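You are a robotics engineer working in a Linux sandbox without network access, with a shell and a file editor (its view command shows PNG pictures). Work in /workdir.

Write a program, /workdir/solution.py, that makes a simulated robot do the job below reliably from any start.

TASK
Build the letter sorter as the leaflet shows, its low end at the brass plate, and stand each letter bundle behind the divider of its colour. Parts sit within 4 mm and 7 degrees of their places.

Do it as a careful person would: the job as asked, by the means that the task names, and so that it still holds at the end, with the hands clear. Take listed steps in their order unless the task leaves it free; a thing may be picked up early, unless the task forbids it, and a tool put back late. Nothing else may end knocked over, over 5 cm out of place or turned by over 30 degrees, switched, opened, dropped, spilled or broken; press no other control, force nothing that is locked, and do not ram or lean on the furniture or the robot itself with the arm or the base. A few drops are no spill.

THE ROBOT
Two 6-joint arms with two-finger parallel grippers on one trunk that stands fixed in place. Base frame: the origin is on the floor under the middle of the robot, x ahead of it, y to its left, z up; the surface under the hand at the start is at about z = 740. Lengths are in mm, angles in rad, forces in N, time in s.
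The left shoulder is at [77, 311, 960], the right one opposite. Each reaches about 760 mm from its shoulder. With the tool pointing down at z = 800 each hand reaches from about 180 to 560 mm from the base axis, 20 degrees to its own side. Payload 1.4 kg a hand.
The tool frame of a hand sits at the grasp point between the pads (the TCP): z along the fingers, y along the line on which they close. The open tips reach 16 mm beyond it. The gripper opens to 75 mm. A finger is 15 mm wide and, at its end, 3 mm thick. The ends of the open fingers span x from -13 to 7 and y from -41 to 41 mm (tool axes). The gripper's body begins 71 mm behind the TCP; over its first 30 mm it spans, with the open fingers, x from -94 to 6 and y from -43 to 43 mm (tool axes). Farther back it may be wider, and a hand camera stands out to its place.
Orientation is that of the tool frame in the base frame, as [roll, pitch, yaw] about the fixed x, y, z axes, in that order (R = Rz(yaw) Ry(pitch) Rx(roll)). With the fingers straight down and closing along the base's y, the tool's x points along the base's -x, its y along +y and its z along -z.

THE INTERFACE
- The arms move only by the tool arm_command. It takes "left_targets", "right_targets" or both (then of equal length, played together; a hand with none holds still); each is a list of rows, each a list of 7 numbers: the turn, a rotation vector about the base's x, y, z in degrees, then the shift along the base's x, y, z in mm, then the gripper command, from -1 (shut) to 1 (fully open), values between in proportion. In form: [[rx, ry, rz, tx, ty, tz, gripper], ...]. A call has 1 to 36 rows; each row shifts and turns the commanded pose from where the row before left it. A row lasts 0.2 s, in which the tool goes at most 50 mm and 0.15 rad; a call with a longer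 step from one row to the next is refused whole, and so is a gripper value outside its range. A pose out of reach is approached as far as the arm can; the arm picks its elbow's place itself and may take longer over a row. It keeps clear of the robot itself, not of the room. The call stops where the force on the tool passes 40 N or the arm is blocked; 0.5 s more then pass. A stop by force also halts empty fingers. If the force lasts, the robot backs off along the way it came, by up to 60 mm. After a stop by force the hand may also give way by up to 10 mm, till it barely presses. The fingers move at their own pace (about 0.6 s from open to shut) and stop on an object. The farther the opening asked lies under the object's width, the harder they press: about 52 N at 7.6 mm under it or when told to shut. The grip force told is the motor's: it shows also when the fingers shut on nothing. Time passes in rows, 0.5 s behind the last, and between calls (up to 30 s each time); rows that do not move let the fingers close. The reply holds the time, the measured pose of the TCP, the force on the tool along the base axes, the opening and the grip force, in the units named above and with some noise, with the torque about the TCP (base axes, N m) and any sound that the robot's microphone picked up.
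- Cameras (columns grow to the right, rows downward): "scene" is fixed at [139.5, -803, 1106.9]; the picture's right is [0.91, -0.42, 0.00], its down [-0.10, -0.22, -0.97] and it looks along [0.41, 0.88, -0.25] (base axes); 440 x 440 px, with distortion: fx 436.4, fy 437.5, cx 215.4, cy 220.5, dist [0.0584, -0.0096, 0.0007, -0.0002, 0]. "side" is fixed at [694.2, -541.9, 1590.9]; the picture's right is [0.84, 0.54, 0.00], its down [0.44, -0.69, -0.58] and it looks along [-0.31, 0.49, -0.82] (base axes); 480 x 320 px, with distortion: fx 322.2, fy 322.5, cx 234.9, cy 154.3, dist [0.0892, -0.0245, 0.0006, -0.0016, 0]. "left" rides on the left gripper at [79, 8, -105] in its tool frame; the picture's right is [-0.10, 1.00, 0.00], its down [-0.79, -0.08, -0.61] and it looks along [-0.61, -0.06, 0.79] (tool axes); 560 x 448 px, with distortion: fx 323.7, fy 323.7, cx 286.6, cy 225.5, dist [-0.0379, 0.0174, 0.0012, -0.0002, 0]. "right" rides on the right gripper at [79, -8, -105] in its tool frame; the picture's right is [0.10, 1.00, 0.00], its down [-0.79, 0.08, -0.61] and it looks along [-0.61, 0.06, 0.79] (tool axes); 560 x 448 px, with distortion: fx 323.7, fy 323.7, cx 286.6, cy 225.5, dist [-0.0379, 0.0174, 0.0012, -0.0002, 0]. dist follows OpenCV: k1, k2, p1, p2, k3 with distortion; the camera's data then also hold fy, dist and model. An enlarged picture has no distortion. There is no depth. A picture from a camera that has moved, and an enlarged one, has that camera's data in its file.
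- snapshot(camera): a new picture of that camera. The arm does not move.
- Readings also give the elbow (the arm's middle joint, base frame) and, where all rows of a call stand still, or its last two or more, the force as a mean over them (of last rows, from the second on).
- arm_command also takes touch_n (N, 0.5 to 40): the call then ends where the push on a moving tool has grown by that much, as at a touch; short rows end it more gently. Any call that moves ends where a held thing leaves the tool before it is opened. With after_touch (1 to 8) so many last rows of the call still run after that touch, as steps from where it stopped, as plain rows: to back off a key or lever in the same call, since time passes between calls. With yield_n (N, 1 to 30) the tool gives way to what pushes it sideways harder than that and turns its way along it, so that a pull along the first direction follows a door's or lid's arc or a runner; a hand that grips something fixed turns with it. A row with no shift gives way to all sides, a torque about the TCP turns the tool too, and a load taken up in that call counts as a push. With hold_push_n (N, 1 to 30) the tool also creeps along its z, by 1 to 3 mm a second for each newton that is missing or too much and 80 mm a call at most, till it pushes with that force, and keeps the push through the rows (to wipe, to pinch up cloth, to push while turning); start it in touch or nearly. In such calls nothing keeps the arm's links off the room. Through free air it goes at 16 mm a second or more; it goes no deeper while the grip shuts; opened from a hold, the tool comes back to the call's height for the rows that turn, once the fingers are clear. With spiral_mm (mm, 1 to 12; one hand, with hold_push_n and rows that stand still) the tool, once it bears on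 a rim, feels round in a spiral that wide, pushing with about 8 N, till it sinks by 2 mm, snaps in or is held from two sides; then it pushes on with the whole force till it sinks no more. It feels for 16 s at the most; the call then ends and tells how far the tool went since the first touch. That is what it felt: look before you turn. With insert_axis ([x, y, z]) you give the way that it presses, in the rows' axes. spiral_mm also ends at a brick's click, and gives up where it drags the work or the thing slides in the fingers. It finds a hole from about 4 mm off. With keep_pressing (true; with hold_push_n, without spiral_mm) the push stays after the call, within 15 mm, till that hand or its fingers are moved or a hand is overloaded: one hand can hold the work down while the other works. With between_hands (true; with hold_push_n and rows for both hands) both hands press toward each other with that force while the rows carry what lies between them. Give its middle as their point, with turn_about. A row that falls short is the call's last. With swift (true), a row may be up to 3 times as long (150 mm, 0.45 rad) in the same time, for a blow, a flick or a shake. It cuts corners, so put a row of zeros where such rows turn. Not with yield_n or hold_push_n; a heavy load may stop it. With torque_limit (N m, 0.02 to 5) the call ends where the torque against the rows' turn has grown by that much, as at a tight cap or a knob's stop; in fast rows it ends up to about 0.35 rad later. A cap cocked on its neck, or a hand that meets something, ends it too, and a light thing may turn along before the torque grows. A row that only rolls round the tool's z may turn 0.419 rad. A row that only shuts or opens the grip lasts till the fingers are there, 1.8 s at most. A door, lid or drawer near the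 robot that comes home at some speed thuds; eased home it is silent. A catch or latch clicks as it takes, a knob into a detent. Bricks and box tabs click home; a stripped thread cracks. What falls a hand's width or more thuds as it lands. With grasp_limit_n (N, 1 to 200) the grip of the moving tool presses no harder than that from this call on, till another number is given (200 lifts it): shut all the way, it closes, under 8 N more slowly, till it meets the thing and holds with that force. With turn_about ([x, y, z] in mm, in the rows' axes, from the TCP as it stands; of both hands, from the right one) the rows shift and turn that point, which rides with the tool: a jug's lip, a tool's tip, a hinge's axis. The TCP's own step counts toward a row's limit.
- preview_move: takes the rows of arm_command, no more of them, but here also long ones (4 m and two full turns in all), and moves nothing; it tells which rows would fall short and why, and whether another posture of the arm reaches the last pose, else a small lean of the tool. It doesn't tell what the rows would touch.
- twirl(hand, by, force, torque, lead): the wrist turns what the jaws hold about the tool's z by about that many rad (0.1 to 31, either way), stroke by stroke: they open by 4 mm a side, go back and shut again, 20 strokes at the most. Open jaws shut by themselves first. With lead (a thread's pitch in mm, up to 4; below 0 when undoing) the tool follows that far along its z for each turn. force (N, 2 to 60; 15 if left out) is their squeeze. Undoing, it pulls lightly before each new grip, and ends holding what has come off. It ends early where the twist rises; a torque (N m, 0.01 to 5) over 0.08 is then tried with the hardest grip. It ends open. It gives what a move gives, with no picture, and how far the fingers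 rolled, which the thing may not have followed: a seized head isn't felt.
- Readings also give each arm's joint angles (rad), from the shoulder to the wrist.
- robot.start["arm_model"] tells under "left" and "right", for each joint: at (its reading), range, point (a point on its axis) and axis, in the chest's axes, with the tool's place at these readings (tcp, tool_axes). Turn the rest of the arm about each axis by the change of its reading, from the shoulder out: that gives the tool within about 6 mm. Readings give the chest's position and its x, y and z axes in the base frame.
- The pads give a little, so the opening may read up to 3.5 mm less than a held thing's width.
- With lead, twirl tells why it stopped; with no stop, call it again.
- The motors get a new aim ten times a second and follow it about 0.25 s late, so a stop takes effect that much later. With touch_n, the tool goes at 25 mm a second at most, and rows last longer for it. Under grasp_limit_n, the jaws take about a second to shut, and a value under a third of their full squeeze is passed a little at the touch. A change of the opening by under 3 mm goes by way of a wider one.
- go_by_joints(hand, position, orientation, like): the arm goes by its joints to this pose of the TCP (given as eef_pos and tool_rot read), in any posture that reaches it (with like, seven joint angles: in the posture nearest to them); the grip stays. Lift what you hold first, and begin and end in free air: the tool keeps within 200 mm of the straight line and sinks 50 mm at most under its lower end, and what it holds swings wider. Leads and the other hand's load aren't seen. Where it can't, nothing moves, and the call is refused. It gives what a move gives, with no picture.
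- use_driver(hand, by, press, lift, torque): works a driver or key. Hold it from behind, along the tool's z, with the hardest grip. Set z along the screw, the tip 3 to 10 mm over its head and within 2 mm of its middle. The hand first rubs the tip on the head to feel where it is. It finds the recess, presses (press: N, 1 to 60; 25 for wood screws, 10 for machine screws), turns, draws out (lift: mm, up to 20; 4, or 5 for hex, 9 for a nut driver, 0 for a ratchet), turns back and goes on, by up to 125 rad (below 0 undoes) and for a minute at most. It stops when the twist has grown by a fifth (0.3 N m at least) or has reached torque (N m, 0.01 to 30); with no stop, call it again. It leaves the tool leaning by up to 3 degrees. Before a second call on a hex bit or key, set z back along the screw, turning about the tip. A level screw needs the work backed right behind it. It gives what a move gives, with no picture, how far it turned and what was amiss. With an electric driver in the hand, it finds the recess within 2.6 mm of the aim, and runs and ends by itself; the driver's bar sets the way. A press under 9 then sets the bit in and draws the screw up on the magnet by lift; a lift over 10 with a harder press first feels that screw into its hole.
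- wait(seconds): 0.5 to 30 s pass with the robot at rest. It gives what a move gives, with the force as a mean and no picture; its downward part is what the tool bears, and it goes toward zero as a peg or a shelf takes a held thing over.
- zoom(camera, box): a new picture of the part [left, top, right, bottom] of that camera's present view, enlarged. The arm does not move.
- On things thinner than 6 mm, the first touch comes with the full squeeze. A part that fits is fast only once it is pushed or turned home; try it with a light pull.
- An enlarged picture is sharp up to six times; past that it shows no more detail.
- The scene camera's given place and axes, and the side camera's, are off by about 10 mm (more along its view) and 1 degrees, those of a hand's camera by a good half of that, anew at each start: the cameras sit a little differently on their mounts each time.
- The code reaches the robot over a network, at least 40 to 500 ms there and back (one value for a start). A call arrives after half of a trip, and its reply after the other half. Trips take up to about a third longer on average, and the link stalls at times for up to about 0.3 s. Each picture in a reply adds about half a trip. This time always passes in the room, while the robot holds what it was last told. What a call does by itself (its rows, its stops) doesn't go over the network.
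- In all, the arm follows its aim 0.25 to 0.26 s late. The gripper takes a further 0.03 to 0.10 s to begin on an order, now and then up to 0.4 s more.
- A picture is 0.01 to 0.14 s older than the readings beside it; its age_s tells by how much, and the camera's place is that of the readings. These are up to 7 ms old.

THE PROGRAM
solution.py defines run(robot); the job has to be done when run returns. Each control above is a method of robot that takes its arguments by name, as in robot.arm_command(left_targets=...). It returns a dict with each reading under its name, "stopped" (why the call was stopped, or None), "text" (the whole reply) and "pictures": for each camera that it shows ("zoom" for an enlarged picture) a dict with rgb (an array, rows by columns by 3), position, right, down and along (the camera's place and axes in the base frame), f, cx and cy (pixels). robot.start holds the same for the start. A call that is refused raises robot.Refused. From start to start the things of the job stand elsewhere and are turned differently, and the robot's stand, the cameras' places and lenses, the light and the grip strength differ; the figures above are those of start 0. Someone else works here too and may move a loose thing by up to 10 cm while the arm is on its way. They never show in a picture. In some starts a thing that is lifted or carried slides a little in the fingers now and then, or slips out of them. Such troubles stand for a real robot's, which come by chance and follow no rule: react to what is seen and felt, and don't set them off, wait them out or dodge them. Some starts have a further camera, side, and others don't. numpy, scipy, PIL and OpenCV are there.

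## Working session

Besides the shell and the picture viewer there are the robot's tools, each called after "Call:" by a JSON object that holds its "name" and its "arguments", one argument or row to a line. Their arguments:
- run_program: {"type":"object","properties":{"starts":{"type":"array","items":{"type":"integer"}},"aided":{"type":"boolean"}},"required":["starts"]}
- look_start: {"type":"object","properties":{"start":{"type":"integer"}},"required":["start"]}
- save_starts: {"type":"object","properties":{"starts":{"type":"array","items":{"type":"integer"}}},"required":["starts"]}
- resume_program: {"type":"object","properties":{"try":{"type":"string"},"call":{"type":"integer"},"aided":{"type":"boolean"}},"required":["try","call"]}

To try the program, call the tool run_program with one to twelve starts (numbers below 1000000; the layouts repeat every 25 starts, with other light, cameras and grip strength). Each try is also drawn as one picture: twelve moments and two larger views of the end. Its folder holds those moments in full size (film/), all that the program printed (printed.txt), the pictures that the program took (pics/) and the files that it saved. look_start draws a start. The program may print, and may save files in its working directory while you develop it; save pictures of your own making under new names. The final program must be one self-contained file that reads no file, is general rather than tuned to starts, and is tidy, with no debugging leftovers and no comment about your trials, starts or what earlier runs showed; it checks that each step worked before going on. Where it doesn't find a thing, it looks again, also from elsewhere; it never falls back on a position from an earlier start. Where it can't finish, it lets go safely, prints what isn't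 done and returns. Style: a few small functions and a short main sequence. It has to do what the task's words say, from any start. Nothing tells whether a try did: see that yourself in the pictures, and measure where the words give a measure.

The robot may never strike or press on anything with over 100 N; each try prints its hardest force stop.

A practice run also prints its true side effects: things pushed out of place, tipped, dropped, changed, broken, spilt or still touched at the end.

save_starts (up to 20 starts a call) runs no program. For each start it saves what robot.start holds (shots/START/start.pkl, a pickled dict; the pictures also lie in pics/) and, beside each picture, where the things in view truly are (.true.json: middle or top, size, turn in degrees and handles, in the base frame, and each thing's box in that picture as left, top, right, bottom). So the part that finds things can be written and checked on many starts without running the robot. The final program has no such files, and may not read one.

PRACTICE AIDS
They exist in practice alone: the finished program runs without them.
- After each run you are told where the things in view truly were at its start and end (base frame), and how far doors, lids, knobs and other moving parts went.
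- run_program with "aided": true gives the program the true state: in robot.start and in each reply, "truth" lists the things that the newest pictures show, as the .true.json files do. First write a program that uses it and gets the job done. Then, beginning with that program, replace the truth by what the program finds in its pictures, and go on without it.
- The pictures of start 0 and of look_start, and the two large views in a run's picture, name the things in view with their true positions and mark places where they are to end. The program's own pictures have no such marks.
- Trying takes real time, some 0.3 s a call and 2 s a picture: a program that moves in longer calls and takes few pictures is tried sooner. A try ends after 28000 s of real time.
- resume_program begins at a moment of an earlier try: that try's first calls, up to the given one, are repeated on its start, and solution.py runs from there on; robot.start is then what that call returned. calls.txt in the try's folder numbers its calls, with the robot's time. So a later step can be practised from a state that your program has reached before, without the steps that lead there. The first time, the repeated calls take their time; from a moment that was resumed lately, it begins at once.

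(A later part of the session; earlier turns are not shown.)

```bash
cd /workdir; cat src/a_geom.py src/b_vision.py
```

```text
import re
from contextlib import suppress
from itertools import product, takewhile
from types import SimpleNamespace

import cv2
import numpy as np
from scipy.spatial.transform import Rotation

inv, norm = np.linalg.inv, np.linalg.norm
X, Y, Z = np.eye(3)
FLAT = np.array([0, 0, 1, 1, 1, 0])  # the part of a step that keeps a thing on the table


# ---------------------------------------------------------------- poses (4 x 4, mm and degrees)

def pose(place=(0, 0, 0), turn=(0, 0, 0)):
    T = np.eye(4)
    T[:3, :3] = Rotation.from_rotvec(turn, degrees=True).as_matrix()
    T[:3, 3] = place
    return T


def stepped(T, step):
    """T turned about its own origin by step[:3] and shifted by step[3:], both in the base's axes."""
    S = pose(turn=step[:3]) @ T
    S[..., :3, 3] = T[..., :3, 3] + step[3:]
    return S


def step_to(A, B):
    """The step that takes pose A to pose B."""
    return np.r_[Rotation.from_matrix(B[:3, :3] @ A[:3, :3].T).as_rotvec(degrees=True), B[:3, 3] - A[:3, 3]]


def near(A, B, distance, angle):
    step = step_to(A, B)
    return norm(step[3:]) < distance and norm(step[:3]) < angle


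def shifted(T, by):
    return pose(by) @ T


def apply(T, points):
    return np.asarray(points, float) @ T[:3, :3].T + T[:3, 3]


def bearing(v):
    return np.degrees(np.arctan2(v[1], v[0]))


def on_table(x, y, yaw):
    return pose((x, y, TABLE), Z * yaw)


def columns(rows):
    return [np.array(column) for column in zip(*rows)]


def unit(v):
    return v / np.maximum(norm(v, axis=-1, keepdims=True), 1e-9)


# ---------------------------------------------------------------- the things and their shapes

TABLE = 740
GROOVE_FLOOR, SLOT_FLOOR = 10, 8  # in the plinth and in the holders
# log(red / green), log(blue / green), and the tolerance of each
TINTS = {'table': (-.14, .15, .06, .06), 'wood': (.26, -.33, .09, .14), 'rail': (.25, -.34, .11, .15),
         'red': (.66, -.13, .2, .14), 'green': (-.39, -.33, .15, .12), 'yellow': (.11, -.68, .08, .19),
         'blue': (-.24, .29, .13, .14), 'black': (0, .08, .13, .13), 'paper': (.01, -.07, .09, .1),
         'finger': (0, 0, .3, .35)}
STUFF = list(TINTS)
TABLE_COLOUR = 130 * np.exp([TINTS['table'][0], 0, TINTS['table'][1]])
SLOT_X, STEP_Z = np.arange(-80, 81, 40), np.arange(42, 99, 14)  # a rail's slots, and the height of the step before each
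BAND = 40  # half the width of a bundle's coloured band
BOARD_SLOTS, BOARD_KIT = np.arange(-3, 4) * 37, ['yellow', 'blue', 'black', 'green', 'red']  # the rails follow
LETTER_SLOTS, LETTER_KIT = np.arange(-1.5, 2) * 58, ['yellow', 'blue', 'green', 'red']
LEAFLET = ['green', 'yellow', 'red', 'blue', 'black']  # the dividers, from the low end up
DIVIDER_ORDER, BUNDLE_ORDER = ['black', 'blue', 'red', 'green', 'yellow'], ['red', 'blue', 'green', 'yellow']


class Shape:
    """A solid as boxes (to hide or hit things), coloured spots (to find it) and edge samples (to fit it).

    A spot is a point, its normal and its stuff. A sample is a point, a direction, the normals and the stuffs of its
    faces a and b, whether it shows between them, and its length. Seen from outside, a lies left of the direction.
    """

    def __init__(self):
        self.boxes, self.spots, self.samples = np.zeros((0, 2, 3)), np.zeros((0, 7)), np.zeros((0, 16))

    def points(self):
        """Points along its edges, and the corners and middles of its boxes."""
        shares = np.indices((3, 3, 3)).reshape(3, -1).T / 2
        return np.r_[self.samples[::2, :3], (self.boxes[:, :1] * (1 - shares) + self.boxes[:, 1:] * shares).reshape(-1, 3)]

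    def box(self, low, high, stuff=None):
        low, high = np.sort([low, high], axis=0)
        self.boxes = np.r_[self.boxes, [[low, high]]]
        for normal in (X, -X, Y, -Y, Z) if stuff else ():
            self.patch(np.where(normal > 0, high, low), np.where(normal < 0, low, high), normal, stuff)

    def patch(self, low, high, normal, stuff, pitch=18):
        counts = np.round(np.subtract(high, low) / pitch).astype(int) + np.equal(low, high)
        points = low + np.subtract(high, low) * (np.indices(counts).reshape(3, -1).T + .5) / np.maximum(counts, 1)
        self.spots = np.r_[self.spots, np.c_[points, np.tile([*normal, STUFF.index(stuff)], (len(points), 1))]]

    def edge(self, p, q, a, b, stuff, other=None, crease=True, pitch=4):
        """An edge between faces with the normals a and b; with other, a border of paint on one face."""
        p, q = np.array(p, float), np.array(q, float)
        if np.cross(a, b) @ (q - p) < -1e-6:
            p, q = q, p
        count = max(2, round(norm(q - p) / pitch))
        rest = np.r_[unit(q - p), a, b, STUFF.index(stuff), STUFF.index(other or stuff), crease, min(4, norm(q - p) / count)]
        points = p + np.outer((np.arange(count) + .5) / count, q - p)
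        self.samples = np.r_[self.samples, np.c_[points, np.tile(rest, (count, 1))]]

    def prism(self, outline, half, stuff):
        """A board of thickness 2 * half with an anticlockwise outline in x and z."""
        points = np.array([(x, 0, z) for x, z in outline], float)
        sides = np.roll(points, -1, axis=0) - points
        normals = unit(np.cross(Y, sides))
        for i, (p, side, out) in enumerate(zip(points, sides, normals)):
            if norm(side) > 7:
                for sign in (-1, 1):
                    self.edge(p + sign * half * Y, p + side + sign * half * Y, out, sign * Y, stuff)
            if np.cross(sides[i - 1], side) @ Y < 0:
                self.edge(p - half * Y, p + half * Y, normals[i - 1], out, stuff, crease=normals[i - 1] @ out < .1)


def base_shape(length, width, height, slots, halves, slot_length, across):
    """A wooden base with chamfered slots, of the given half widths and distances from its middle along the axis across."""
    shape, corner, top = Shape(), np.array([length / 2, width / 2, 0]), height * Z
    shape.box(-corner, corner + top - 2 * Z, 'wood')
    for out in (X, Y, -X, -Y):
        along = np.cross(Z, out)
        p, q = (out - along) * corner, (out + along) * corner
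        shape.edge(p + top, q + top, out, Z, 'wood')
        shape.edge(q, q + top, out, along, 'wood')
        shape.patch(*np.sort([p + 12 * out, q + 12 * out], axis=0), Z, 'table', pitch=9)
    reach = np.cross(across, Z) * slot_length / 2
    for at, slot_half in zip(slots, halves):
        for sign in (-1, 1):
            lip = (at + sign * slot_half) * across + top - 1.5 * Z
            shape.edge(lip - reach, lip + reach, unit(Z - sign * across), -sign * across, 'wood', pitch=8)
            end = at * across + sign * reach + top
            shape.edge(end - across * slot_half, end + across * slot_half, Z, -sign * unit(reach), 'wood')
    return shape


def rail_shape():
    """A rail with its low end at -x."""
    shape = Shape()
    outline = [(-94, 2), (-92, 0), (92, 0), (94, 2)]
    ends = np.r_[-94, np.c_[SLOT_X - 2.6, SLOT_X + 2.6].ravel(), 94].reshape(6, 2)
    for i in range(5, -1, -1):
        (left, right), top = ends[i], STEP_Z[min(i, 4)]
        outline += [(right, top - 2), (right - 2, top), (left + 2, top), (left, top - 2)]
        shape.box((left, -3, 0), (right, 3, top), 'rail')
        if i:
            outline += [(left, STEP_Z[i - 1] - 14), (left - 5.2, STEP_Z[i - 1] - 14)]
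            shape.box((left - 7, -3, 0), (left + 2, 3, STEP_Z[i - 1] - 14))
    shape.prism(outline, 3, 'rail')
    return shape


def divider_shape(colour):
    shape = Shape()
    notch = [(-6.6, 0), (-3.6, 3), (-3.6, 12), (3.6, 12), (3.6, 3), (6.6, 0)]
    corner = [(70 + 10 * np.cos(a), 82 + 10 * np.sin(a)) for a in np.linspace(0, np.pi / 2, 5)]
    outline = [(-80, 3), (-77, 0)] + [(x + at, z) for at in (-50, 50) for x, z in notch] + [(77, 0), (80, 3)]
    shape.prism(outline + corner + [(-x, z) for x, z in corner[::-1]], 2, colour)
    shape.box((-80, -2, 0), (80, 2, 92), colour)
    if colour != 'black':
        shape.spots[(abs(shape.spots[:, 0]) < 40) & (shape.spots[:, 2] > 68), 6] = STUFF.index('paper')
        for sign in (-1, 1):
            label = [(sign * x, -2 * sign, z) for x, z in ((-40, 68), (40, 68), (40, 86), (-40, 86))]
            for i in range(4):
                shape.edge(label[i - 1], label[i], -sign * Y, -sign * Y, 'paper', colour)
    return shape


def bundle_shape(colour):
    shape = Shape()
    shape.prism([(-70, 0), (70, 0), (70, 90), (-70, 90)], 11, 'paper')
    shape.box((-70, -11, 0), (70, 11, 90), 'paper')
    shape.samples[abs(shape.samples[:, 0]) < BAND, 12:14] = STUFF.index(colour)
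    shape.spots[abs(shape.spots[:, 0]) < BAND, 6] = STUFF.index(colour)
    for sign in (-1, 1):
        loop = [(sign * BAND, sign * y, z) for y, z in ((-11, 0), (-11, 90), (11, 90), (11, 0))]
        for i, out in enumerate((-sign * Y, Z, sign * Y)):
            shape.edge(loop[i], loop[i + 1], out, out, colour, 'paper')
    return shape


def hand_shape(opening, bulky=False):
    """Fingers, body and wrist in the tool frame; if bulky, with the camera on its bracket and some room round the wrist."""
    shape = Shape()
    for sign in (-1, 1):
        for tip, root, back, thick in ((16, 7, -14, 3.6), (7, 0, -19, 5), (0, -14, -29, 8), (-14, -22, -35, 10.5),
                                       (-22, -30, -41, 13.5), (-30, -36, -46, 16), (-36, -58, -70, 25)):
            shape.box((back, sign * (opening / 2 - 1), root), (9, sign * (opening / 2 + thick), tip))
    shape.box((-94, -50, -101), (6, 50, -58))
    shape.box((-78, -34, -275), (-10, 34, -101))
    if bulky:
        shape.box((10, -25, -125), (100, 25, -88))
        shape.box((-103, -59, -275), (15, 59, -150))
    return shape


def finger_outlines():
    """The outlines of the open fingers as their hand's camera sees them, in the tool frame."""
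    shape, toward = Shape(), unit(X - Z)
    outline = np.array([(8, 57.5, -46.5), (8, 44.1, -14.5), (8, 41.5, .5), (8, 38.5, 14.5), (8, 37.5, 14.5),
                        (-5.5, 37.5, 14.5), (-21.1, 37.5, -5.5), (-34.6, 37.5, -26.5)])
    for line in (outline[::-1], outline * (1, -1, 1)):
        for p, q in zip(line, line[1:]):
            shape.edge(p, q, toward, -toward, 'finger')
    return shape


def first_hit(eye, points, solids):
    """The share of the way from the eye to each point at which one of the solids, a list of (shape, pose), is met."""
    first = np.full(len(points), np.inf)
    for shape, T in solids:
        start = apply(inv(T), eye)
        ray = apply(inv(T), points)[:, None] - start
        ray[abs(ray) < 1e-6] = 1e-6
        low, high = (shape.boxes[:, 0] + .4 - start) / ray, (shape.boxes[:, 1] - .4 - start) / ray
        enter, leave = np.minimum(low, high).max(-1), np.maximum(low, high).min(-1)
        first = np.minimum(first, np.where((enter < leave) & (enter > 0), enter, np.inf).min(-1))
    return first


def pierced(eye, points, solids):
    return first_hit(eye, points, solids) < 1


def clearance(points, solids):
    """The distance of each point from the solids, below zero inside."""
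    gap = np.inf
    for shape, T in solids:
        local = apply(inv(T), points)[..., None, :]
        outside = np.maximum(shape.boxes[:, 0] - local, local - shape.boxes[:, 1])
        gap = np.minimum(gap, (norm(np.maximum(outside, 0), axis=-1) + np.minimum(outside.max(-1), 0)).min(-1))
    return gap


# ---------------------------------------------------------------- fitting shapes to pictures

def camera_pose(picture):
    T = pose(picture['position'])
    T[:3, :3] = Rotation.from_matrix(np.c_[picture['right'], picture['down'], picture['along']]).as_matrix()
    return T


def tint(rgb):
    logs = np.log(rgb + 4)
    return logs[..., [0, 2]] - logs[..., [1]]


def likeness(rgb, stuff):
    """How much colours look like the stuff (an index into STUFF), from 0 to 1."""
    model = np.array(list(TINTS.values()), np.float32)[stuff]
    return np.exp(-.5 * (((tint(rgb) - model[..., :2]) / model[..., 2:]) ** 2).sum(-1))


class View:
    """An undistorted picture with the pose T of its camera, and the solids that ride on the camera."""

    def __init__(self, picture, T, balance=1, riders=()):
        self.rgb = cv2.GaussianBlur(picture['rgb'].astype(np.float32), (0, 0), .6) * np.float32(balance)
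        self.f, self.centre, self.T = picture['f'], np.array([picture['cx'], picture['cy']]), T
        self.size, self.riders = np.array(self.rgb.shape[1::-1]), riders

    def project(self, points):
        local = apply(inv(self.T), points)
        return local[..., :2] / np.maximum(local[..., 2:], 1) * self.f + self.centre

    def inside(self, pixels):
        return ((pixels > 3) & (pixels < self.size - 4)).all(-1)

    def hidden(self, points, solids):
        return pierced(self.T[:3, 3], points, [(shape, self.T @ T) for shape, T in self.riders] + solids)

    def coarse(self):
        """For cells of four pixels square: their likeness to each stuff, and their points at a depth of 1 mm."""
        small = cv2.resize(self.rgb, self.size // 4, interpolation=cv2.INTER_AREA)
        pixels = np.indices(small.shape[:2]).reshape(2, -1).T[:, ::-1] * 4 + 1.5
        points = apply(self.T, np.c_[(pixels - self.centre) / self.f, np.ones(len(pixels))])
        return np.stack([likeness(small, stuff).ravel() for stuff in range(len(STUFF))]), points

    def cells(self, points):
        """The coarse cells that show the points; for those outside the picture, the last cell."""
        pixels = self.project(points)
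        return np.where(self.inside(pixels), pixels.astype(int) // 4 @ (1, self.size[0] // 4), -1)

    def colours(self, pixels):
        pixels = pixels.astype(np.float32)
        return cv2.remap(self.rgb, pixels[..., 0], pixels[..., 1], cv2.INTER_LINEAR, borderMode=cv2.BORDER_REPLICATE)


def visible_edges(view, shape, T, solids):
    """The edge samples of a shape at T that the view should show, in the base frame."""
    s = shape.samples.copy()
    s[:, :3] = apply(T, s[:, :3])
    s[:, 3:12] = (s[:, 3:12].reshape(-1, 3) @ T[:3, :3].T).reshape(-1, 9)
    grazing = np.where((s[:, 6:9] == s[:, 9:12]).all(1, keepdims=True), .2, .05)
    facing = np.einsum('nfk,nk->nf', s[:, 6:12].reshape(-1, 2, 3), unit(view.T[:3, 3] - s[:, :3])) > grazing
    keep = facing.any(1) & (~facing.all(1) | (s[:, 14] > 0)) & view.inside(view.project(s[:, :3]))
    keep[keep] = ~view.hidden(s[keep, :3], solids)
    return np.c_[s[keep], facing[keep]]


def edge_candidates(view, s, radius):
    """Across each sample: the offsets (px) and strengths of the likeliest edges, and px per mm of motion."""
    pixel = view.project(s[:, :3])
    along = view.project(s[:, :3] + s[:, 3:6]) - pixel
    length, along = norm(along, axis=1) * s[:, 15], unit(along)
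    across = along[:, ::-1] * (1, -1)
    line = pixel[:, None] + np.arange(-radius - 4, radius + 5)[:, None] * across[:, None]
    rgb = sum(view.colours(line + k * along[:, None]) for k in (-1, 0, 1)) / 3
    change = rgb[:, 3:-1] - rgb[:, 1:-3]
    slope = np.sqrt(change.mean(-1) ** 2 + 4 * change.var(-1))
    before, here, after = slope[:, 1:-3], slope[:, 2:-2], slope[:, 3:-1]
    peak = (here > before) & (here >= after) & view.inside(line[:, 4:-4])
    offset = np.arange(-radius, radius + 1) + .5 * (before - after) / np.minimum(before - 2 * here + after, -1e-6)
    side_a, side_b = rgb[:, 6:-2], rgb[:, 2:-6]
    contrast = (here / (rgb[:, 4:-4].mean(-1) + 15)) ** 2
    strength = peak * contrast / (contrast + .008)
    stuff, facing = s[:, 12:14].astype(int), s[:, 16:18] > 0
    for face, (near, far) in enumerate(((side_a, rgb[:, 8:]), (side_b, rgb[:, :-8]))):
        alike = np.maximum(likeness(near, stuff[:, [face]]), .7 * likeness(far, stuff[:, [face]]))
        strength *= np.where(facing[:, [face]], .1 + .9 * alike, 1)
    # Between two faces of one colour, the one that faces upward is the brighter.
    upward = np.where(facing.all(1), s[:, 8] - s[:, 11], (facing[:, 0] & (s[:, 8] > .6)) * 1. - (facing[:, 1] & (s[:, 11] > .6)))
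    darker = (side_a - side_b).sum(-1) * (upward * (abs(upward) > .5))[:, None] < 0
    strength *= np.where(darker & (norm(tint(side_a) - tint(side_b), axis=-1) < .25), .2, 1)
    best = np.argsort(-strength, axis=1)[:, :min(8, 2 + radius // 3)]
    gradient = np.stack([((view.project(s[:, :3] + .01 * axis) - pixel) * across).sum(1) * 100 for axis in (X, Y, Z)], 1)
    offset = np.take_along_axis(np.where(peak, offset, 1e3), best, 1)
    return offset, np.take_along_axis(strength, best, 1), gradient, np.minimum(length / 4, 1)


def motion_rows(points, gradient, T):
    """Px of edge motion per degree and mm that the pose T, which carries the points, moves in its own axes."""
    return np.c_[np.radians(np.cross(points - T[:3, 3], gradient)) @ T[:3, :3], gradient @ T[:3, :3]]


def solve(J, offset, strength, weight, stiffness, pull, starts, widths):
    """The step that best lays the samples on candidate edges, searched from many starts with narrowing windows."""
    steps = starts
    for width in widths:
        miss = offset - (steps @ J.T)[..., None]
        match = strength / (1 + (miss / width) ** 2) ** 2
        choice = match.argmax(-1)[..., None]
        miss, match = (np.take_along_axis(v, choice, -1)[..., 0] for v in (miss, match))
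        score = match @ weight - .1 * (((steps @ stiffness) - 2 * pull) * steps).sum(1)
        w = match * weight / max(1, width / 2) ** 2
        normal = (J.T * w[:, None]) @ J + stiffness
        steps = steps + np.linalg.solve(normal, ((w * miss) @ J + pull - steps @ stiffness)[..., None])[..., 0]
    return steps[score.argmax()]


def own_step(T, other):
    """The turn and shift from T to the other pose, in T's own axes."""
    return step_to(np.eye(4), inv(T) @ other)


def belief_terms(free, beliefs):
    """Normal equations of the beliefs: (thing, expected pose, spread, what it rides on or None)."""
    stiffness, pull = np.zeros((6 * len(free),) * 2), np.zeros(6 * len(free))
    for thing, expected, spread, carrier in beliefs:
        rows = np.zeros((6, len(free), 6))
        rows[:, free.index(thing)] = np.eye(6)
        if carrier in free:
            R, lever = expected[:3, :3].T, np.radians(np.cross(np.eye(3), expected[:3, 3])).T
            rows[:, free.index(carrier)] = -np.block([[R, 0 * R], [R @ lever, R]])
        rows = rows.reshape(6, -1) / np.c_[list(spread)]
        stiffness += rows.T @ rows
        pull += rows.T @ (own_step(thing.T, expected if carrier is None else carrier.T @ expected) / spread)
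    return stiffness, pull


def fit(views, things, solids, beliefs, radii):
    """Moves the views and things that the beliefs name until the things' edges lie on those in the pictures.

    One round for each search radius (px). Notes each thing's share of matched edges, and returns that of all.
    """
    free = list(dict.fromkeys(belief[0] for belief in beliefs))
    random, blocks = np.random.default_rng(0), []
    for thing in things:
        thing.share = 0
    for radius in radii:
        blocks, owner = [], []
        for view in views:
            for index, thing in enumerate(things):
                s = visible_edges(view, thing.shape, thing.T, [(solid.shape, solid.T) for solid in solids])
                if len(s):
                    offset, strength, gradient, weight = edge_candidates(view, s, radius)
                    J = np.zeros((len(s), len(free), 6))
                    for mover, sign in ((thing, 1), (view, -1)):
                        if mover in free:
                            J[:, free.index(mover)] = sign * motion_rows(s[:, :3], gradient, mover.T)
                    blocks.append((J.reshape(len(s), -1), offset, strength, weight))
                    owner += [index] * len(s)
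        if not blocks:
            break
        J, offset, strength, weight = (np.concatenate(column) for column in zip(*blocks))
        stiffness, pull = belief_terms(free, beliefs)
        starts, some, widths = np.zeros((1, len(pull))), slice(None), [2.5, 2, 1.5, 1.5, 1.5, 1.5]
        if radius > 5:
            spread = inv(stiffness + J.T @ J / len(J) / (radius / 3) ** 2)
            starts = random.multivariate_normal(starts[0], spread, 4 * radius) * np.c_[np.linspace(0, 1.3, 4 * radius)]
            some = slice(None, None, 1 + len(J) // 600)
            widths = list(np.geomspace(radius / 5 + 1, 2, 9)) + [2, 2]
        step = solve(J[some], offset[some], strength[some], weight[some], stiffness, pull, starts, widths)
        for mover, own in zip(free, step.reshape(-1, 6)):
            mover.T = mover.T @ pose(own[3:], own[:3])
    if not blocks:
        return 0
    matched = ((abs(offset - (J @ step)[:, None]) < 1.3) & (strength > .15)).any(1) * weight
    hits, counts = (np.bincount(owner, values, len(things)) for values in (matched, weight))
    for thing, share in zip(things, hits / (counts + 3)):
        thing.share = share
    return hits.sum() / (counts.sum() + 10)


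def place_all(movers, poses):
    for mover, T in zip(movers, poses):
        mover.T = T


def best_fit(views, things, solids, belief, *rounds):
    """Fits the one mover of the belief with each list of radii in turn, till most edges match, and keeps the best."""
    mover, trials = belief[0], []
    start = mover.T
    for radii in rounds:
        mover.T = start
        trials.append((fit(views, things, solids, [belief], radii), mover.T))
        if trials[-1][0] > .85:
            break
    share, mover.T = max(trials, key=lambda trial: trial[0])
    return share
```

```bash
cd /workdir; cat src/c_hand.py src/d_scene.py src/e_see.py
```

```text
# ---------------------------------------------------------------- the hands

DOWN = pose(turn=180 * Y)  # fingers down, camera toward the robot
UPPER_ARM, FOREARM = 264, 252.2
WRIST = np.array([-44, 0, -166.3, 1])  # in the tool frame
BETWEEN_PADS = np.array([0, 1, 0, 1, 0, 1])  # the part of a step, in the tool's axes, that closing does not undo
HAND_CORNERS = np.array([(x, y, z) for x, z in ((0, 16), (-94, -58), (95, -90)) for y in (-40, 40)])


class Trouble(Exception):
    """A step has not worked."""


def posture(shoulder, T):
    """How far (mm) tool poses lie within an arm's reach, and the swing, pitch, lean and roll (degrees) that they take."""
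    wrist = (T @ WRIST)[..., :3] - shoulder
    swing = np.arctan2(wrist[..., 1], wrist[..., 0])
    cos, sin = np.cos(swing)[..., None], np.sin(swing)[..., None]
    x, y, up = (T[..., i, :3] * (-1, 1, -1) for i in range(3))
    ahead, aside = cos * x + sin * y, cos * y - sin * x
    pitch, roll = np.arctan2(ahead[..., 2], up[..., 2]), np.arctan2(aside[..., 0], aside[..., 1])
    out, high = norm(wrist[..., :2], axis=-1) + 74 * np.sin(pitch) - 20, wrist[..., 2] + 74 * np.cos(pitch)
    span = np.hypot(out, high)
    elbow = np.arccos(np.clip((span ** 2 - UPPER_ARM ** 2 - FOREARM ** 2) / (2 * UPPER_ARM * FOREARM), -1, 1))
    lift = np.arctan2(out, high) - np.arctan2(FOREARM * np.sin(elbow), UPPER_ARM + FOREARM * np.cos(elbow))
    bend = pitch + 2.9 - lift - elbow
    margins = [511 - span, span - 200, out - 60, 200 * (1.46 - abs(bend))]
    return np.min(margins, axis=0), np.degrees([swing, pitch, -np.arcsin(aside[..., 2].clip(-1, 1)), roll])


class Hand:
    """One arm. Its tool is told to be at aim and read to be at read; the pictures show it at T."""

    def __init__(self, robot, name):
        self.robot, self.name, self.side = robot, name, 1 if name == 'left' else -1
        self.shoulder = np.array([60, 300 * self.side, 960])
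        self.error, self.balance, self.opening = np.zeros(6), np.ones(3), 75
        self.part = self.hold = None  # what it carries, and that thing's pose in the tool frame
        self.note(robot.start)
        self.aim, self.lens = self.read, robot.start['pictures'][name]
        self.given_mount = self.mount = inv(self.read) @ camera_pose(self.lens)

    @property
    def T(self):
        return stepped(self.read, self.error)

    def note(self, reply):
        self.read = pose(reply[f'{self.name}_eef_pos'])
        self.read[:3, :3] = Rotation.from_euler('xyz', reply[f'{self.name}_tool_rot']).as_matrix()
        self.width, self.force = reply[f'{self.name}_gripper_width'], reply[f'{self.name}_ft_force']
        self.shape = hand_shape(self.width)
        self.carry_along()

    def seen_from(self, view):
        self.error = step_to(self.read, view.T @ inv(self.mount))
        self.carry_along()

    def carry_along(self):
        if self.part:
            self.part.T = self.T @ self.hold

    def posture(self, T):
        return posture(self.shoulder, stepped(T, -self.error))

    def reach(self, T):
        """How far tool poses lie within the arm's reach and the wrist's range, and keep the wrist off the trunk."""
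        margin, (_, _, lean, roll) = self.posture(T)
        return np.min([margin, 7 * (113 - abs(roll)), 7 * (70 - abs(lean)), (T @ WRIST)[..., 0] - 145], axis=0)

    def outline(self):
        """The points of the tool frame that may hang lowest."""
        return np.r_[HAND_CORNERS, apply(self.hold, self.part.corners)] if self.part else HAND_CORNERS

    def eased(self, T, margin=0):
        """T, leaned out or in about the foot of what it carries as far as it takes to bring it into reach."""
        foot, outline = apply(T, self.hold[:3, 3] if self.part else 16 * Z), self.outline()
        axis, floor = unit(np.cross(foot - self.shoulder, Z)), apply(T, outline)[:, 2].min()
        trials = []
        for lean in sorted(np.r_[-20:6:.5, 6:60:2], key=abs):
            leaned = pose(foot, axis * lean) @ shifted(T, -foot)
            trials.append(shifted(leaned, Z * (floor - apply(leaned, outline)[:, 2].min())))
            if self.posture(trials[-1])[0] > margin:
                break
        return trials[self.posture(np.array(trials))[0].argmax()]

    def command(self, steps):
        rows = [[*map(float, step), self.opening / 37.5 - 1] for step in steps]
        try:
            reply = self.robot.arm_command(**{f'{self.name}_targets': rows})
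        except self.robot.Refused as refusal:
            raise Trouble(f'a move of the {self.name} hand was refused: {refusal}')
        self.note(reply)
        if reply['stopped']:
            self.aim = self.read
            raise Trouble(f'the {self.name} hand was {reply["stopped"].split(";")[0]}')
        short = re.search(rf'{self.name} hand out of reach.*?row (\d+)', reply['text'])
        for step in steps[:short and int(short[1])]:
            self.aim = stepped(self.aim, step)
        if short:
            self.relax(pace=30)
            raise Trouble(f'the {self.name} arm has come to the end of its reach')

    def follow(self, poses, pace):
        """Moves by the steps from one pose to the next, at pace (mm a row)."""
        steps, readings = [], [stepped(T, -self.error) for T in poses]
        for step in map(step_to, [self.read] + readings, readings):
            count = int(np.ceil(max(norm(step[3:]), 4 * norm(step[:3]), .1) / pace))
            steps += [step / count] * count
        for chunk in np.array_split(steps + [np.zeros(6)], len(steps) // 36 + 1):
            self.command(chunk)

    def relax(self, pace=8):
        """Takes the aim back to where the tool is, so that the soft joints no longer pull."""
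        self.follow([stepped(stepped(self.read, step_to(self.aim, self.read)), self.error)], pace)

    def go(self, *goals, pace=10):
        """Moves straight from one goal to the next."""
        path = []
        for start, goal in zip((self.T,) + goals, goals):
            step = step_to(start, goal)
            path += [stepped(start, step * share) for share in np.linspace(0, 1, 2 + int(norm(step[3:]) / 20))[1:]]
        self.follow([self.eased(T) for T in path], pace)

    def raised(self, T, height):
        return shifted(T, Z * max(0, height - apply(T, self.outline())[:, 2].min()))

    def travel(self, goal, height):
        """Moves up, and across to above the goal, with everything that it carries above height."""
        rise = self.raised(self.T, height)[2, 3] - self.T[2, 3]
        path = [shifted(self.T, Z * up) for up in np.linspace(0, rise, 1 + int(np.ceil(rise / 20)))]
        start, end = (np.r_[T[:3, 3], posture(self.shoulder, T)[1]] for T in (self.T, goal))
        count = 2 + int(max(norm((end - start)[:3]), 4 * norm((end - start)[3:])) / 26)
        for *place, swing, pitch, lean, roll in np.linspace(start, end, count):
            T = pose(place, swing * Z) @ pose(turn=pitch * Y) @ pose(turn=lean * X) @ pose(turn=roll * Z) @ DOWN
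            path.append(self.raised(T, height))
        path = [self.eased(T, margin=min(index, 8)) for index, T in enumerate(path)]
        self.follow(path, pace=30)
        if not near(self.T, path[-1], 20, 6):
            self.relax()
            raise Trouble(f'the {self.name} hand has been held up on its way')
        self.aim = self.read

    def grip(self, opening):
        """Opens or shuts the fingers and returns how wide they then stand."""
        self.opening = opening
        self.command(np.zeros((3, 6)))
        return self.width

    def look(self, focus=None):
        """A view through the hand's camera, enlarged on the points in focus."""
        whole = View(self.lens, self.T @ self.mount)
        box = np.array([(0, 0), whole.size])
        if focus is not None:
            pixels = whole.project(focus)
            box = np.clip([pixels.min(0) - 15, pixels.max(0) + 15], [[0], [80]], whole.size - [[80], [0]])
        picture = self.robot.zoom(camera=self.name, box=box.ravel().tolist())['pictures']['zoom']
        self.read = camera_pose(picture) @ inv(self.given_mount)
        return View(picture, self.T @ self.mount, self.balance, [(self.shape, inv(self.mount))])

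    def aimed(self, eye, target):
        """The tool pose with the camera at eye that shows the target in the open, beyond the fingertips."""
        along = unit(np.subtract(target, eye))
        right = unit(np.cross(Z, along))
        camera = pose(eye)
        camera[:3, :3] = np.c_[right, np.cross(along, right), along]
        return camera @ pose(turn=-17 * X) @ inv(self.mount)


# ---------------------------------------------------------------- the scene

# For each kind of thing: how far under its top it is gripped, how wide the fingers stand around it when they take it
# and when they let go, and the heights above its place at which it is lined up, each with the miss that is allowed.
KINDS = {'rail': (32, 24, 18, ((45, 4), (20, 1.4))), 'divider': (32, 22, 16, ((65, 4), (45, 1.4))),
         'bundle': (14, 40, 26, ((80, 2.5), (14, 1.5))), 'plinth': (-4, 52, 50, ()), 'holder': (0, 0, 0, ())}
PINCH_WIDTH = {'rail': 56, 'divider': 26.4, 'plinth': 42.4}  # a rail's second step, the tab beside a notch, a groove's wall
PINCHES = {'rail': [((-60, 0, 28), 0)], 'divider': [((x, 0, 1), 90) for x in (-66.8, 66.8)]}  # place and turn


class Thing:
    """A base, or a part that belongs at the pose place on the plinth.

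    A part stands in a base at the pose seat. With no base it is in a hand, or it has fallen.
    """

    def __init__(self, name, shape, base=None, seat=np.eye(4), place=None):
        self.name, self.shape, self.base, self.seat, self.place = name, shape, base, seat, place
        self.T, self.dragged, self.kind = on_table(5000, 0, 0) @ seat, np.zeros(6), name.split()[-1]
        self.share = 0  # of its edges, in the last view that it was fitted to
        self.slot, self.fallen = seat, False  # its seat in its holder, and whether it has yet to be got hold of again
        self.depth, self.wide, self.release, self.hovers = KINDS[self.kind]
        low, high = shape.boxes[:, 0].min(0), shape.boxes[:, 1].max(0)
        self.size, self.middle = high - low, (high + low) / 2
        self.corners = low + self.size * np.indices((2, 2, 2)).reshape(3, -1).T

    def upright(self):
        """Its pose without the play that it has in its base."""
        return self.base.T @ self.seat if self.base else self.T

    def opening(self):
        """How wide the fingers stand as they come down around it."""
        return self.release if self.base and self.base.kind == 'plinth' else self.wide

    def width(self, grip):
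        """How far apart it keeps the fingers: by its thickness, or where they pinch it across its edges."""
        return self.size[1] if abs(grip[1, 1]) > .5 else PINCH_WIDTH[self.kind]


def solids_of(things):
    return [(thing.shape, thing.T) for thing in things]


class Scene:
    """The hands, the three bases, and the parts in the order in which they are put in."""

    def __init__(self, robot):
        self.hands = [Hand(robot, 'left'), Hand(robot, 'right')]
        self.plinth = Thing('plinth', base_shape(190, 212, 24, (-50, 50), [3.6] * 2, 189.2, X))
        boards = Thing('board holder', base_shape(206, 255.4, 22, BOARD_SLOTS, [2.8] * 5 + [3.7] * 2, 191, Y))
        letters = Thing('letter holder', base_shape(164, 224, 26, LETTER_SLOTS, [12.6] * 4, 147, Y))
        self.holders, self.bases, self.parts = [boards, letters], [boards, letters, self.plinth], []
        self.front = self.arranged = None  # the table's near edge, and where the plinth was last found to stand well
        self.troubles, self.random = 0, np.random.default_rng(0)
        for name, slot, side in (('first rail', 6, -1), ('second rail', 5, 1)):
            seat, place = pose((0, BOARD_SLOTS[slot], SLOT_FLOOR)), pose((50 * side, 0, GROOVE_FLOOR), 90 * Z)
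            self.parts.append(Thing(name, rail_shape(), boards, seat, place))
        for colour in DIVIDER_ORDER:
            i, seat = LEAFLET.index(colour), pose((0, BOARD_SLOTS[BOARD_KIT.index(colour)], SLOT_FLOOR))
            place = pose((0, SLOT_X[i], GROOVE_FLOOR + STEP_Z[i] - 26))
            self.parts.append(Thing(f'{colour} divider', divider_shape(colour), boards, seat, place))
        for colour in BUNDLE_ORDER:
            i, seat = LEAFLET.index(colour), pose((0, LETTER_SLOTS[LETTER_KIT.index(colour)], SLOT_FLOOR))
            place = pose((0, SLOT_X[i] + 20, GROOVE_FLOOR + STEP_Z[i + 1]))
            self.parts.append(Thing(f'{colour} bundle', bundle_shape(colour), letters, seat, place))
        self.things = self.bases + self.parts

    def group(self, base):
        return [base] + [part for part in self.parts if part.base is base]

    def move(self, base, T):
        change = T @ inv(base.T)
        for thing in self.group(base):
            thing.T = change @ thing.T

    def headroom(self):
        """A height above which nothing is in the way."""
        return 30 + max(apply(part.T, part.corners)[:, 2].max() for part in self.parts if not self.hand_with(part))

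    def table(self):
        shape = Shape()
        shape.box((self.front, -700, TABLE - 30), (690, 700, TABLE))
        return shape, np.eye(4)

    def shuffled(self, cost, spread):
        """Costs of choices, with some chance in them for each trouble in a row, so that a retry goes another way."""
        return cost + self.troubles * spread * self.random.random(len(cost))

    def leeway(self):
        """By how much (mm) a gap may be tighter than it should be, since the attempts with ample room have failed."""
        return min(self.troubles, 2.5)

    def hand_with(self, part):
        return next((hand for hand in self.hands if hand.part is part), None)

    def hand_for(self, part):
        return self.hand_with(part) or self.hands[part.kind == 'bundle']

    def holder_of(self, part):
        return self.holders[part.kind == 'bundle']

    def other(self, hand):
        return self.hands[hand is self.hands[0]]


# ---------------------------------------------------------------- finding things

LOOSE_VIEW = (3, 3, 3, 14, 14, 14)  # spreads of beliefs: degrees about, then mm along, a thing's own x, y and z
PLAY = (2.5, .3, .6, 3, 1.2, .4)
SEEN, FOUND = .55, .64  # the share of its edges that a thing must show where it is expected, and elsewhere
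WHOLE_TABLE = [(x, y) for x in (400, 550) for y in range(-375, 376, 150)]
VANTAGES = [((170, 190, 1130), (400, 150)), ((230, 330, 1130), (500, 30)), ((250, 330, 1150), (480, 330))]


class Lost(Trouble):
    """A base is not where it was last seen."""

    def __init__(self, base):
        super().__init__(f'the {base.name} is not where it was')
        self.base = base


class Missing(Trouble):
    """A part is not where it should be."""

    def __init__(self, part):
        super().__init__(f'the {part.name} is not where it should be')
        self.part = part


def calibrate(hand):
    """Finds the camera's cast from the table's colour, and how it sits on the hand from the fingers' outlines."""
    view = hand.look()
    rgb = view.colours(view.project(np.mgrid[360:700:8, -500:500:8, TABLE:TABLE + 1][..., 0].T)).reshape(-1, 3)
    cast = np.ones(3)
    for _ in range(6):
        weight = likeness(rgb * cast, STUFF.index('table')) ** .3
        cast = TABLE_COLOUR / np.average(rgb, axis=0, weights=weight)
    hand.balance = hand.balance * cast
    view.T, view.rgb, view.riders = hand.given_mount, view.rgb * np.float32(cast), []
    fingers = SimpleNamespace(shape=finger_outlines(), T=np.eye(4))
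    share = fit([view], [fingers], [], [(view, view.T, (.6, .6, .6, 6, 6, 9), None)], (60, 12, 4))
    if share > .75:
        hand.mount = view.T
    return share > .75


def standing(scene, base):
    """The beliefs that the parts on a base stand at their seats."""
    return [(part, part.upright(), PLAY, None) for part in scene.group(base)[1:]]


def lock(hand, view, scene, base):
    """Fits the view to a base and its parts, and returns the share of their edges that it shows."""
    group, solids = scene.group(base), scene.things + [scene.other(hand)]
    loose = (view, view.T, LOOSE_VIEW, None)
    share = best_fit([view], group, solids, loose, (5, 5, 4), (40, 10, 4))
    if share < .35:
        return share
    fit([view], group, solids, [loose], (4,))
    for belief in standing(scene, base):
        if belief[0].share < .7:
            best_fit([view], belief[:1], solids, belief, (4,), (18, 8, 4), (40, 10, 4))
    return fit([view], group, solids, [loose] + standing(scene, base), (4, 4))


def likely_poses(view, scene, base, yaws):
    """The poses of a base on the table at which its colours and those of its parts match the view best."""
    (maps, rays), eye = view.coarse(), view.T[:3, 3]
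    maps[:, view.hidden(eye + 500 * (rays - eye), [])] = maps[:, -1] = .25
    grid = np.mgrid[-72:73:12, -72:73:12, :1].reshape(3, -1).T
    taken, found = np.array([other.T[:3, 3] for other in scene.bases if other is not base]), []
    for T in (on_table(*centre, yaw) for centre in WHOLE_TABLE for yaw in yaws):
        solids = [(thing.shape, T @ thing.seat) for thing in scene.group(base)]
        spots = np.concatenate([np.c_[apply(at, shape.spots[:, :3]), shape.spots[:, 3:6] @ at[:3, :3].T,
                                      shape.spots[:, 6]] for shape, at in solids])
        weight = (spots[:, 3:6] * unit(eye - spots[:, :3])).sum(1)
        seen = weight > .15
        seen[seen] = ~pierced(eye, spots[seen, :3], solids)
        stuff, weight = spots[seen, 6].astype(int), weight[seen]
        weight *= 1 / weight.sum() + 1 / np.bincount(stuff, weight)[stuff] / len(set(stuff))  # rare colours count more
        score = maps[stuff, view.cells(spots[seen, :3] + grid[:, None])] @ weight
        score *= norm(T[:3, 3] + grid[:, None] - taken, axis=-1).min(1) > 160
        found.append((score.max(), shifted(T, grid[score.argmax()])))
    chosen = []
    for _, T in sorted(found, key=lambda item: -item[0]):
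        if sum(norm((T - other)[:3, 3]) < 80 for other in chosen) < 6:
            chosen.append(T)
    return chosen[:12]


def adopt(hand, view, scene, base):
    """Takes the hand's height and tilt from a fitted view, and the base's place on the table."""
    change = stepped(view.T, -step_to(hand.T @ hand.mount, view.T) * FLAT) @ inv(view.T)
    scene.move(base, change @ base.T)
    view.T = change @ view.T
    hand.seen_from(view)


def search(hand, view, scene, base, yaws):
    """Looks for a base all over the table and tells whether the view shows it."""
    group, camera, trials = scene.group(base), view.T, []
    before = [thing.T for thing in group]
    for T in likely_poses(view, scene, base, yaws):
        place_all([view] + group, [camera] + [T @ thing.seat for thing in group])
        trials.append((lock(hand, view, scene, base), view.T, [thing.T for thing in group]))
        if len(trials) > 3 and max(trial[0] for trial in trials) > .8:
            break
    share, view.T, poses = max(trials, key=lambda trial: trial[0])
    place_all(group, poses if share > FOUND else before)
    if share > FOUND:
        adopt(hand, view, scene, base)
    return share > FOUND


def credible(hand, view):
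    """Whether a fitted view has the hand's tilt and height anywhere near its readings."""
    error = step_to(hand.read @ hand.mount, view.T)
    return norm(error[:2]) < 10 and abs(error[5]) < 30


def sight(hand, scene, base, focus=None):
    """A fitted view of a base through the hand's camera."""
    view = hand.look(focus)
    if lock(hand, view, scene, base) < SEEN or not credible(hand, view):
        raise Lost(base)
    adopt(hand, view, scene, base)
    return view


def stand_back(hand, scene, vantage=-1):
    """Takes the hand up to a vantage; the last one is the farthest out of the way."""
    (x, y, z), (ahead, aside) = VANTAGES[vantage]
    hand.travel(hand.aimed((x, y * hand.side, z), (ahead, aside * hand.side, TABLE + 20)), scene.headroom())


def find(hand, scene, base, yaws):
    """Looks over the whole table for a base, from one vantage after the other."""
    for vantage in range(len(VANTAGES)):
        stand_back(hand, scene, vantage)
        if search(hand, hand.look(), scene, base, yaws):
            return
    raise Trouble(f'the {base.name} cannot be found')


def find_again(scene, base):
    for hand in sorted(scene.hands, key=lambda hand: hand.side * hand.T[1, 3]):
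        stand_back(hand, scene)
        hand.error = np.zeros(6)
    hand = min(scene.hands, key=lambda hand: 1000 * bool(hand.part) - hand.side * base.T[1, 3])
    hand.opening = 75
    find(hand, scene, base, bearing(base.T[:, 0]) + np.arange(-48, 49, 8))


def square_up(scene):
    """Has the right hand find the plinth too, and turns the scene so that both hands are seen where they are read."""
    (left, right), plinth, by_left = scene.hands, scene.plinth, scene.plinth.T
    find(right, scene, plinth, bearing(by_left[:, 0]) + np.arange(-16, 17, 8))
    seen, read = np.array([inv(by_left) @ left.T, inv(plinth.T) @ right.T]), np.array([left.read, right.read])
    T = on_table(0, 0, bearing((read[0] - read[1])[:, 3]) - bearing((seen[0] - seen[1])[:, 3]))
    T[:2, 3] = (read - T @ seen)[:, :2, 3].mean(0)
    scene.move(plinth, T)
    for hand, relative in zip(scene.hands, seen):
        hand.error = step_to(hand.read, T @ relative)


def table_front(view, plinth):
    """How near to the robot the table reaches in front of the plinth."""
    start = apply(plinth.T, plinth.corners)[:, 0].min() - 15
    points = np.mgrid[start:150:-3, -150:151:10, TABLE:TABLE + 1][:, :, :, 0].transpose(1, 2, 0) + plinth.T[1, 3] * Y
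    pixels = view.project(points)
    on_table_top = ((likeness(view.colours(pixels), STUFF.index('table')) > .2) & view.inside(pixels)).mean(1) > .4
    return points[np.argmin(on_table_top), 0, 0]


def end_face(end):
    """Points on an end face of the plinth, and which of them the brass plate would cover."""
    points = np.array([(x, -107, z) for x in np.r_[-84:-44:4, -28:29:4, 48:85:4] for z in (8, 12, 16)])
    return apply(end, points), abs(points[:, 0]) < 30


def plain_sight(eye, end, scene):
    """How squarely an eye sees an end face of the plinth, or zero where too much of it is hidden."""
    points, on_plate = end_face(end)
    free = ~pierced(eye, points, solids_of(scene.things))
    return -end[:3, 1] @ unit(eye - points.mean(0)) * (min(free[on_plate].mean(), free[~on_plate].mean()) > .6)


def face_brass_plate(scene):
    """Looks at an end of the plinth and turns its frame so that the brass plate is at -y."""
    plinth = scene.plinth
    eyes = [(hand, np.array([x, y * hand.side, 1070])) for hand in scene.hands
            for x in (150, 250, 350) for y in (150, 250, 350, 420)]
    sights = [(hand, eye, turn) for hand, eye in eyes for turn in (0, 180)
              if hand.reach(hand.aimed(eye, plinth.T[:3, 3])) > 0]
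    sights.sort(key=lambda s: -plain_sight(s[1], plinth.T @ pose(turn=s[2] * Z), scene))
    for hand, eye, turn in sights[:6]:
        hand.travel(hand.aimed(eye, plinth.T[:3, 3]), scene.headroom())
        sight(hand, scene, plinth)
        view = sight(hand, scene, plinth, apply(plinth.T, plinth.corners))
        points, on_plate = end_face(plinth.T @ pose(turn=turn * Z))
        free = ~view.hidden(points, solids_of(scene.things))
        yellowness = -tint(view.colours(view.project(points)[None])[0])[:, 1]
        stand_back(hand, scene)
        if min((free & on_plate).sum(), (free & ~on_plate).sum()) > 12:
            brass = np.median(yellowness[free & on_plate]) - np.median(yellowness[free & ~on_plate])
            if not .06 < brass < .14:
                plinth.T = plinth.T @ pose(turn=(turn if brass > .1 else turn + 180) * Z)
                return
    raise Trouble('the brass plate cannot be made out')


def survey(scene):
    (left, right), (boards, letters, plinth) = scene.hands, scene.bases
    for hand in scene.hands:
        if not any(stand_back(hand, scene, vantage) or calibrate(hand) for vantage in range(len(VANTAGES))):
            raise Trouble(f'the {hand.name} camera does not show its fingers')
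    find(left, scene, plinth, range(0, 180, 8))
    square_up(scene)
    find(left, scene, boards, range(0, 360, 8))
    find(right, scene, letters, range(0, 360, 8))
    scene.front = table_front(sight(left, scene, plinth), plinth)
    face_brass_plate(scene)
```

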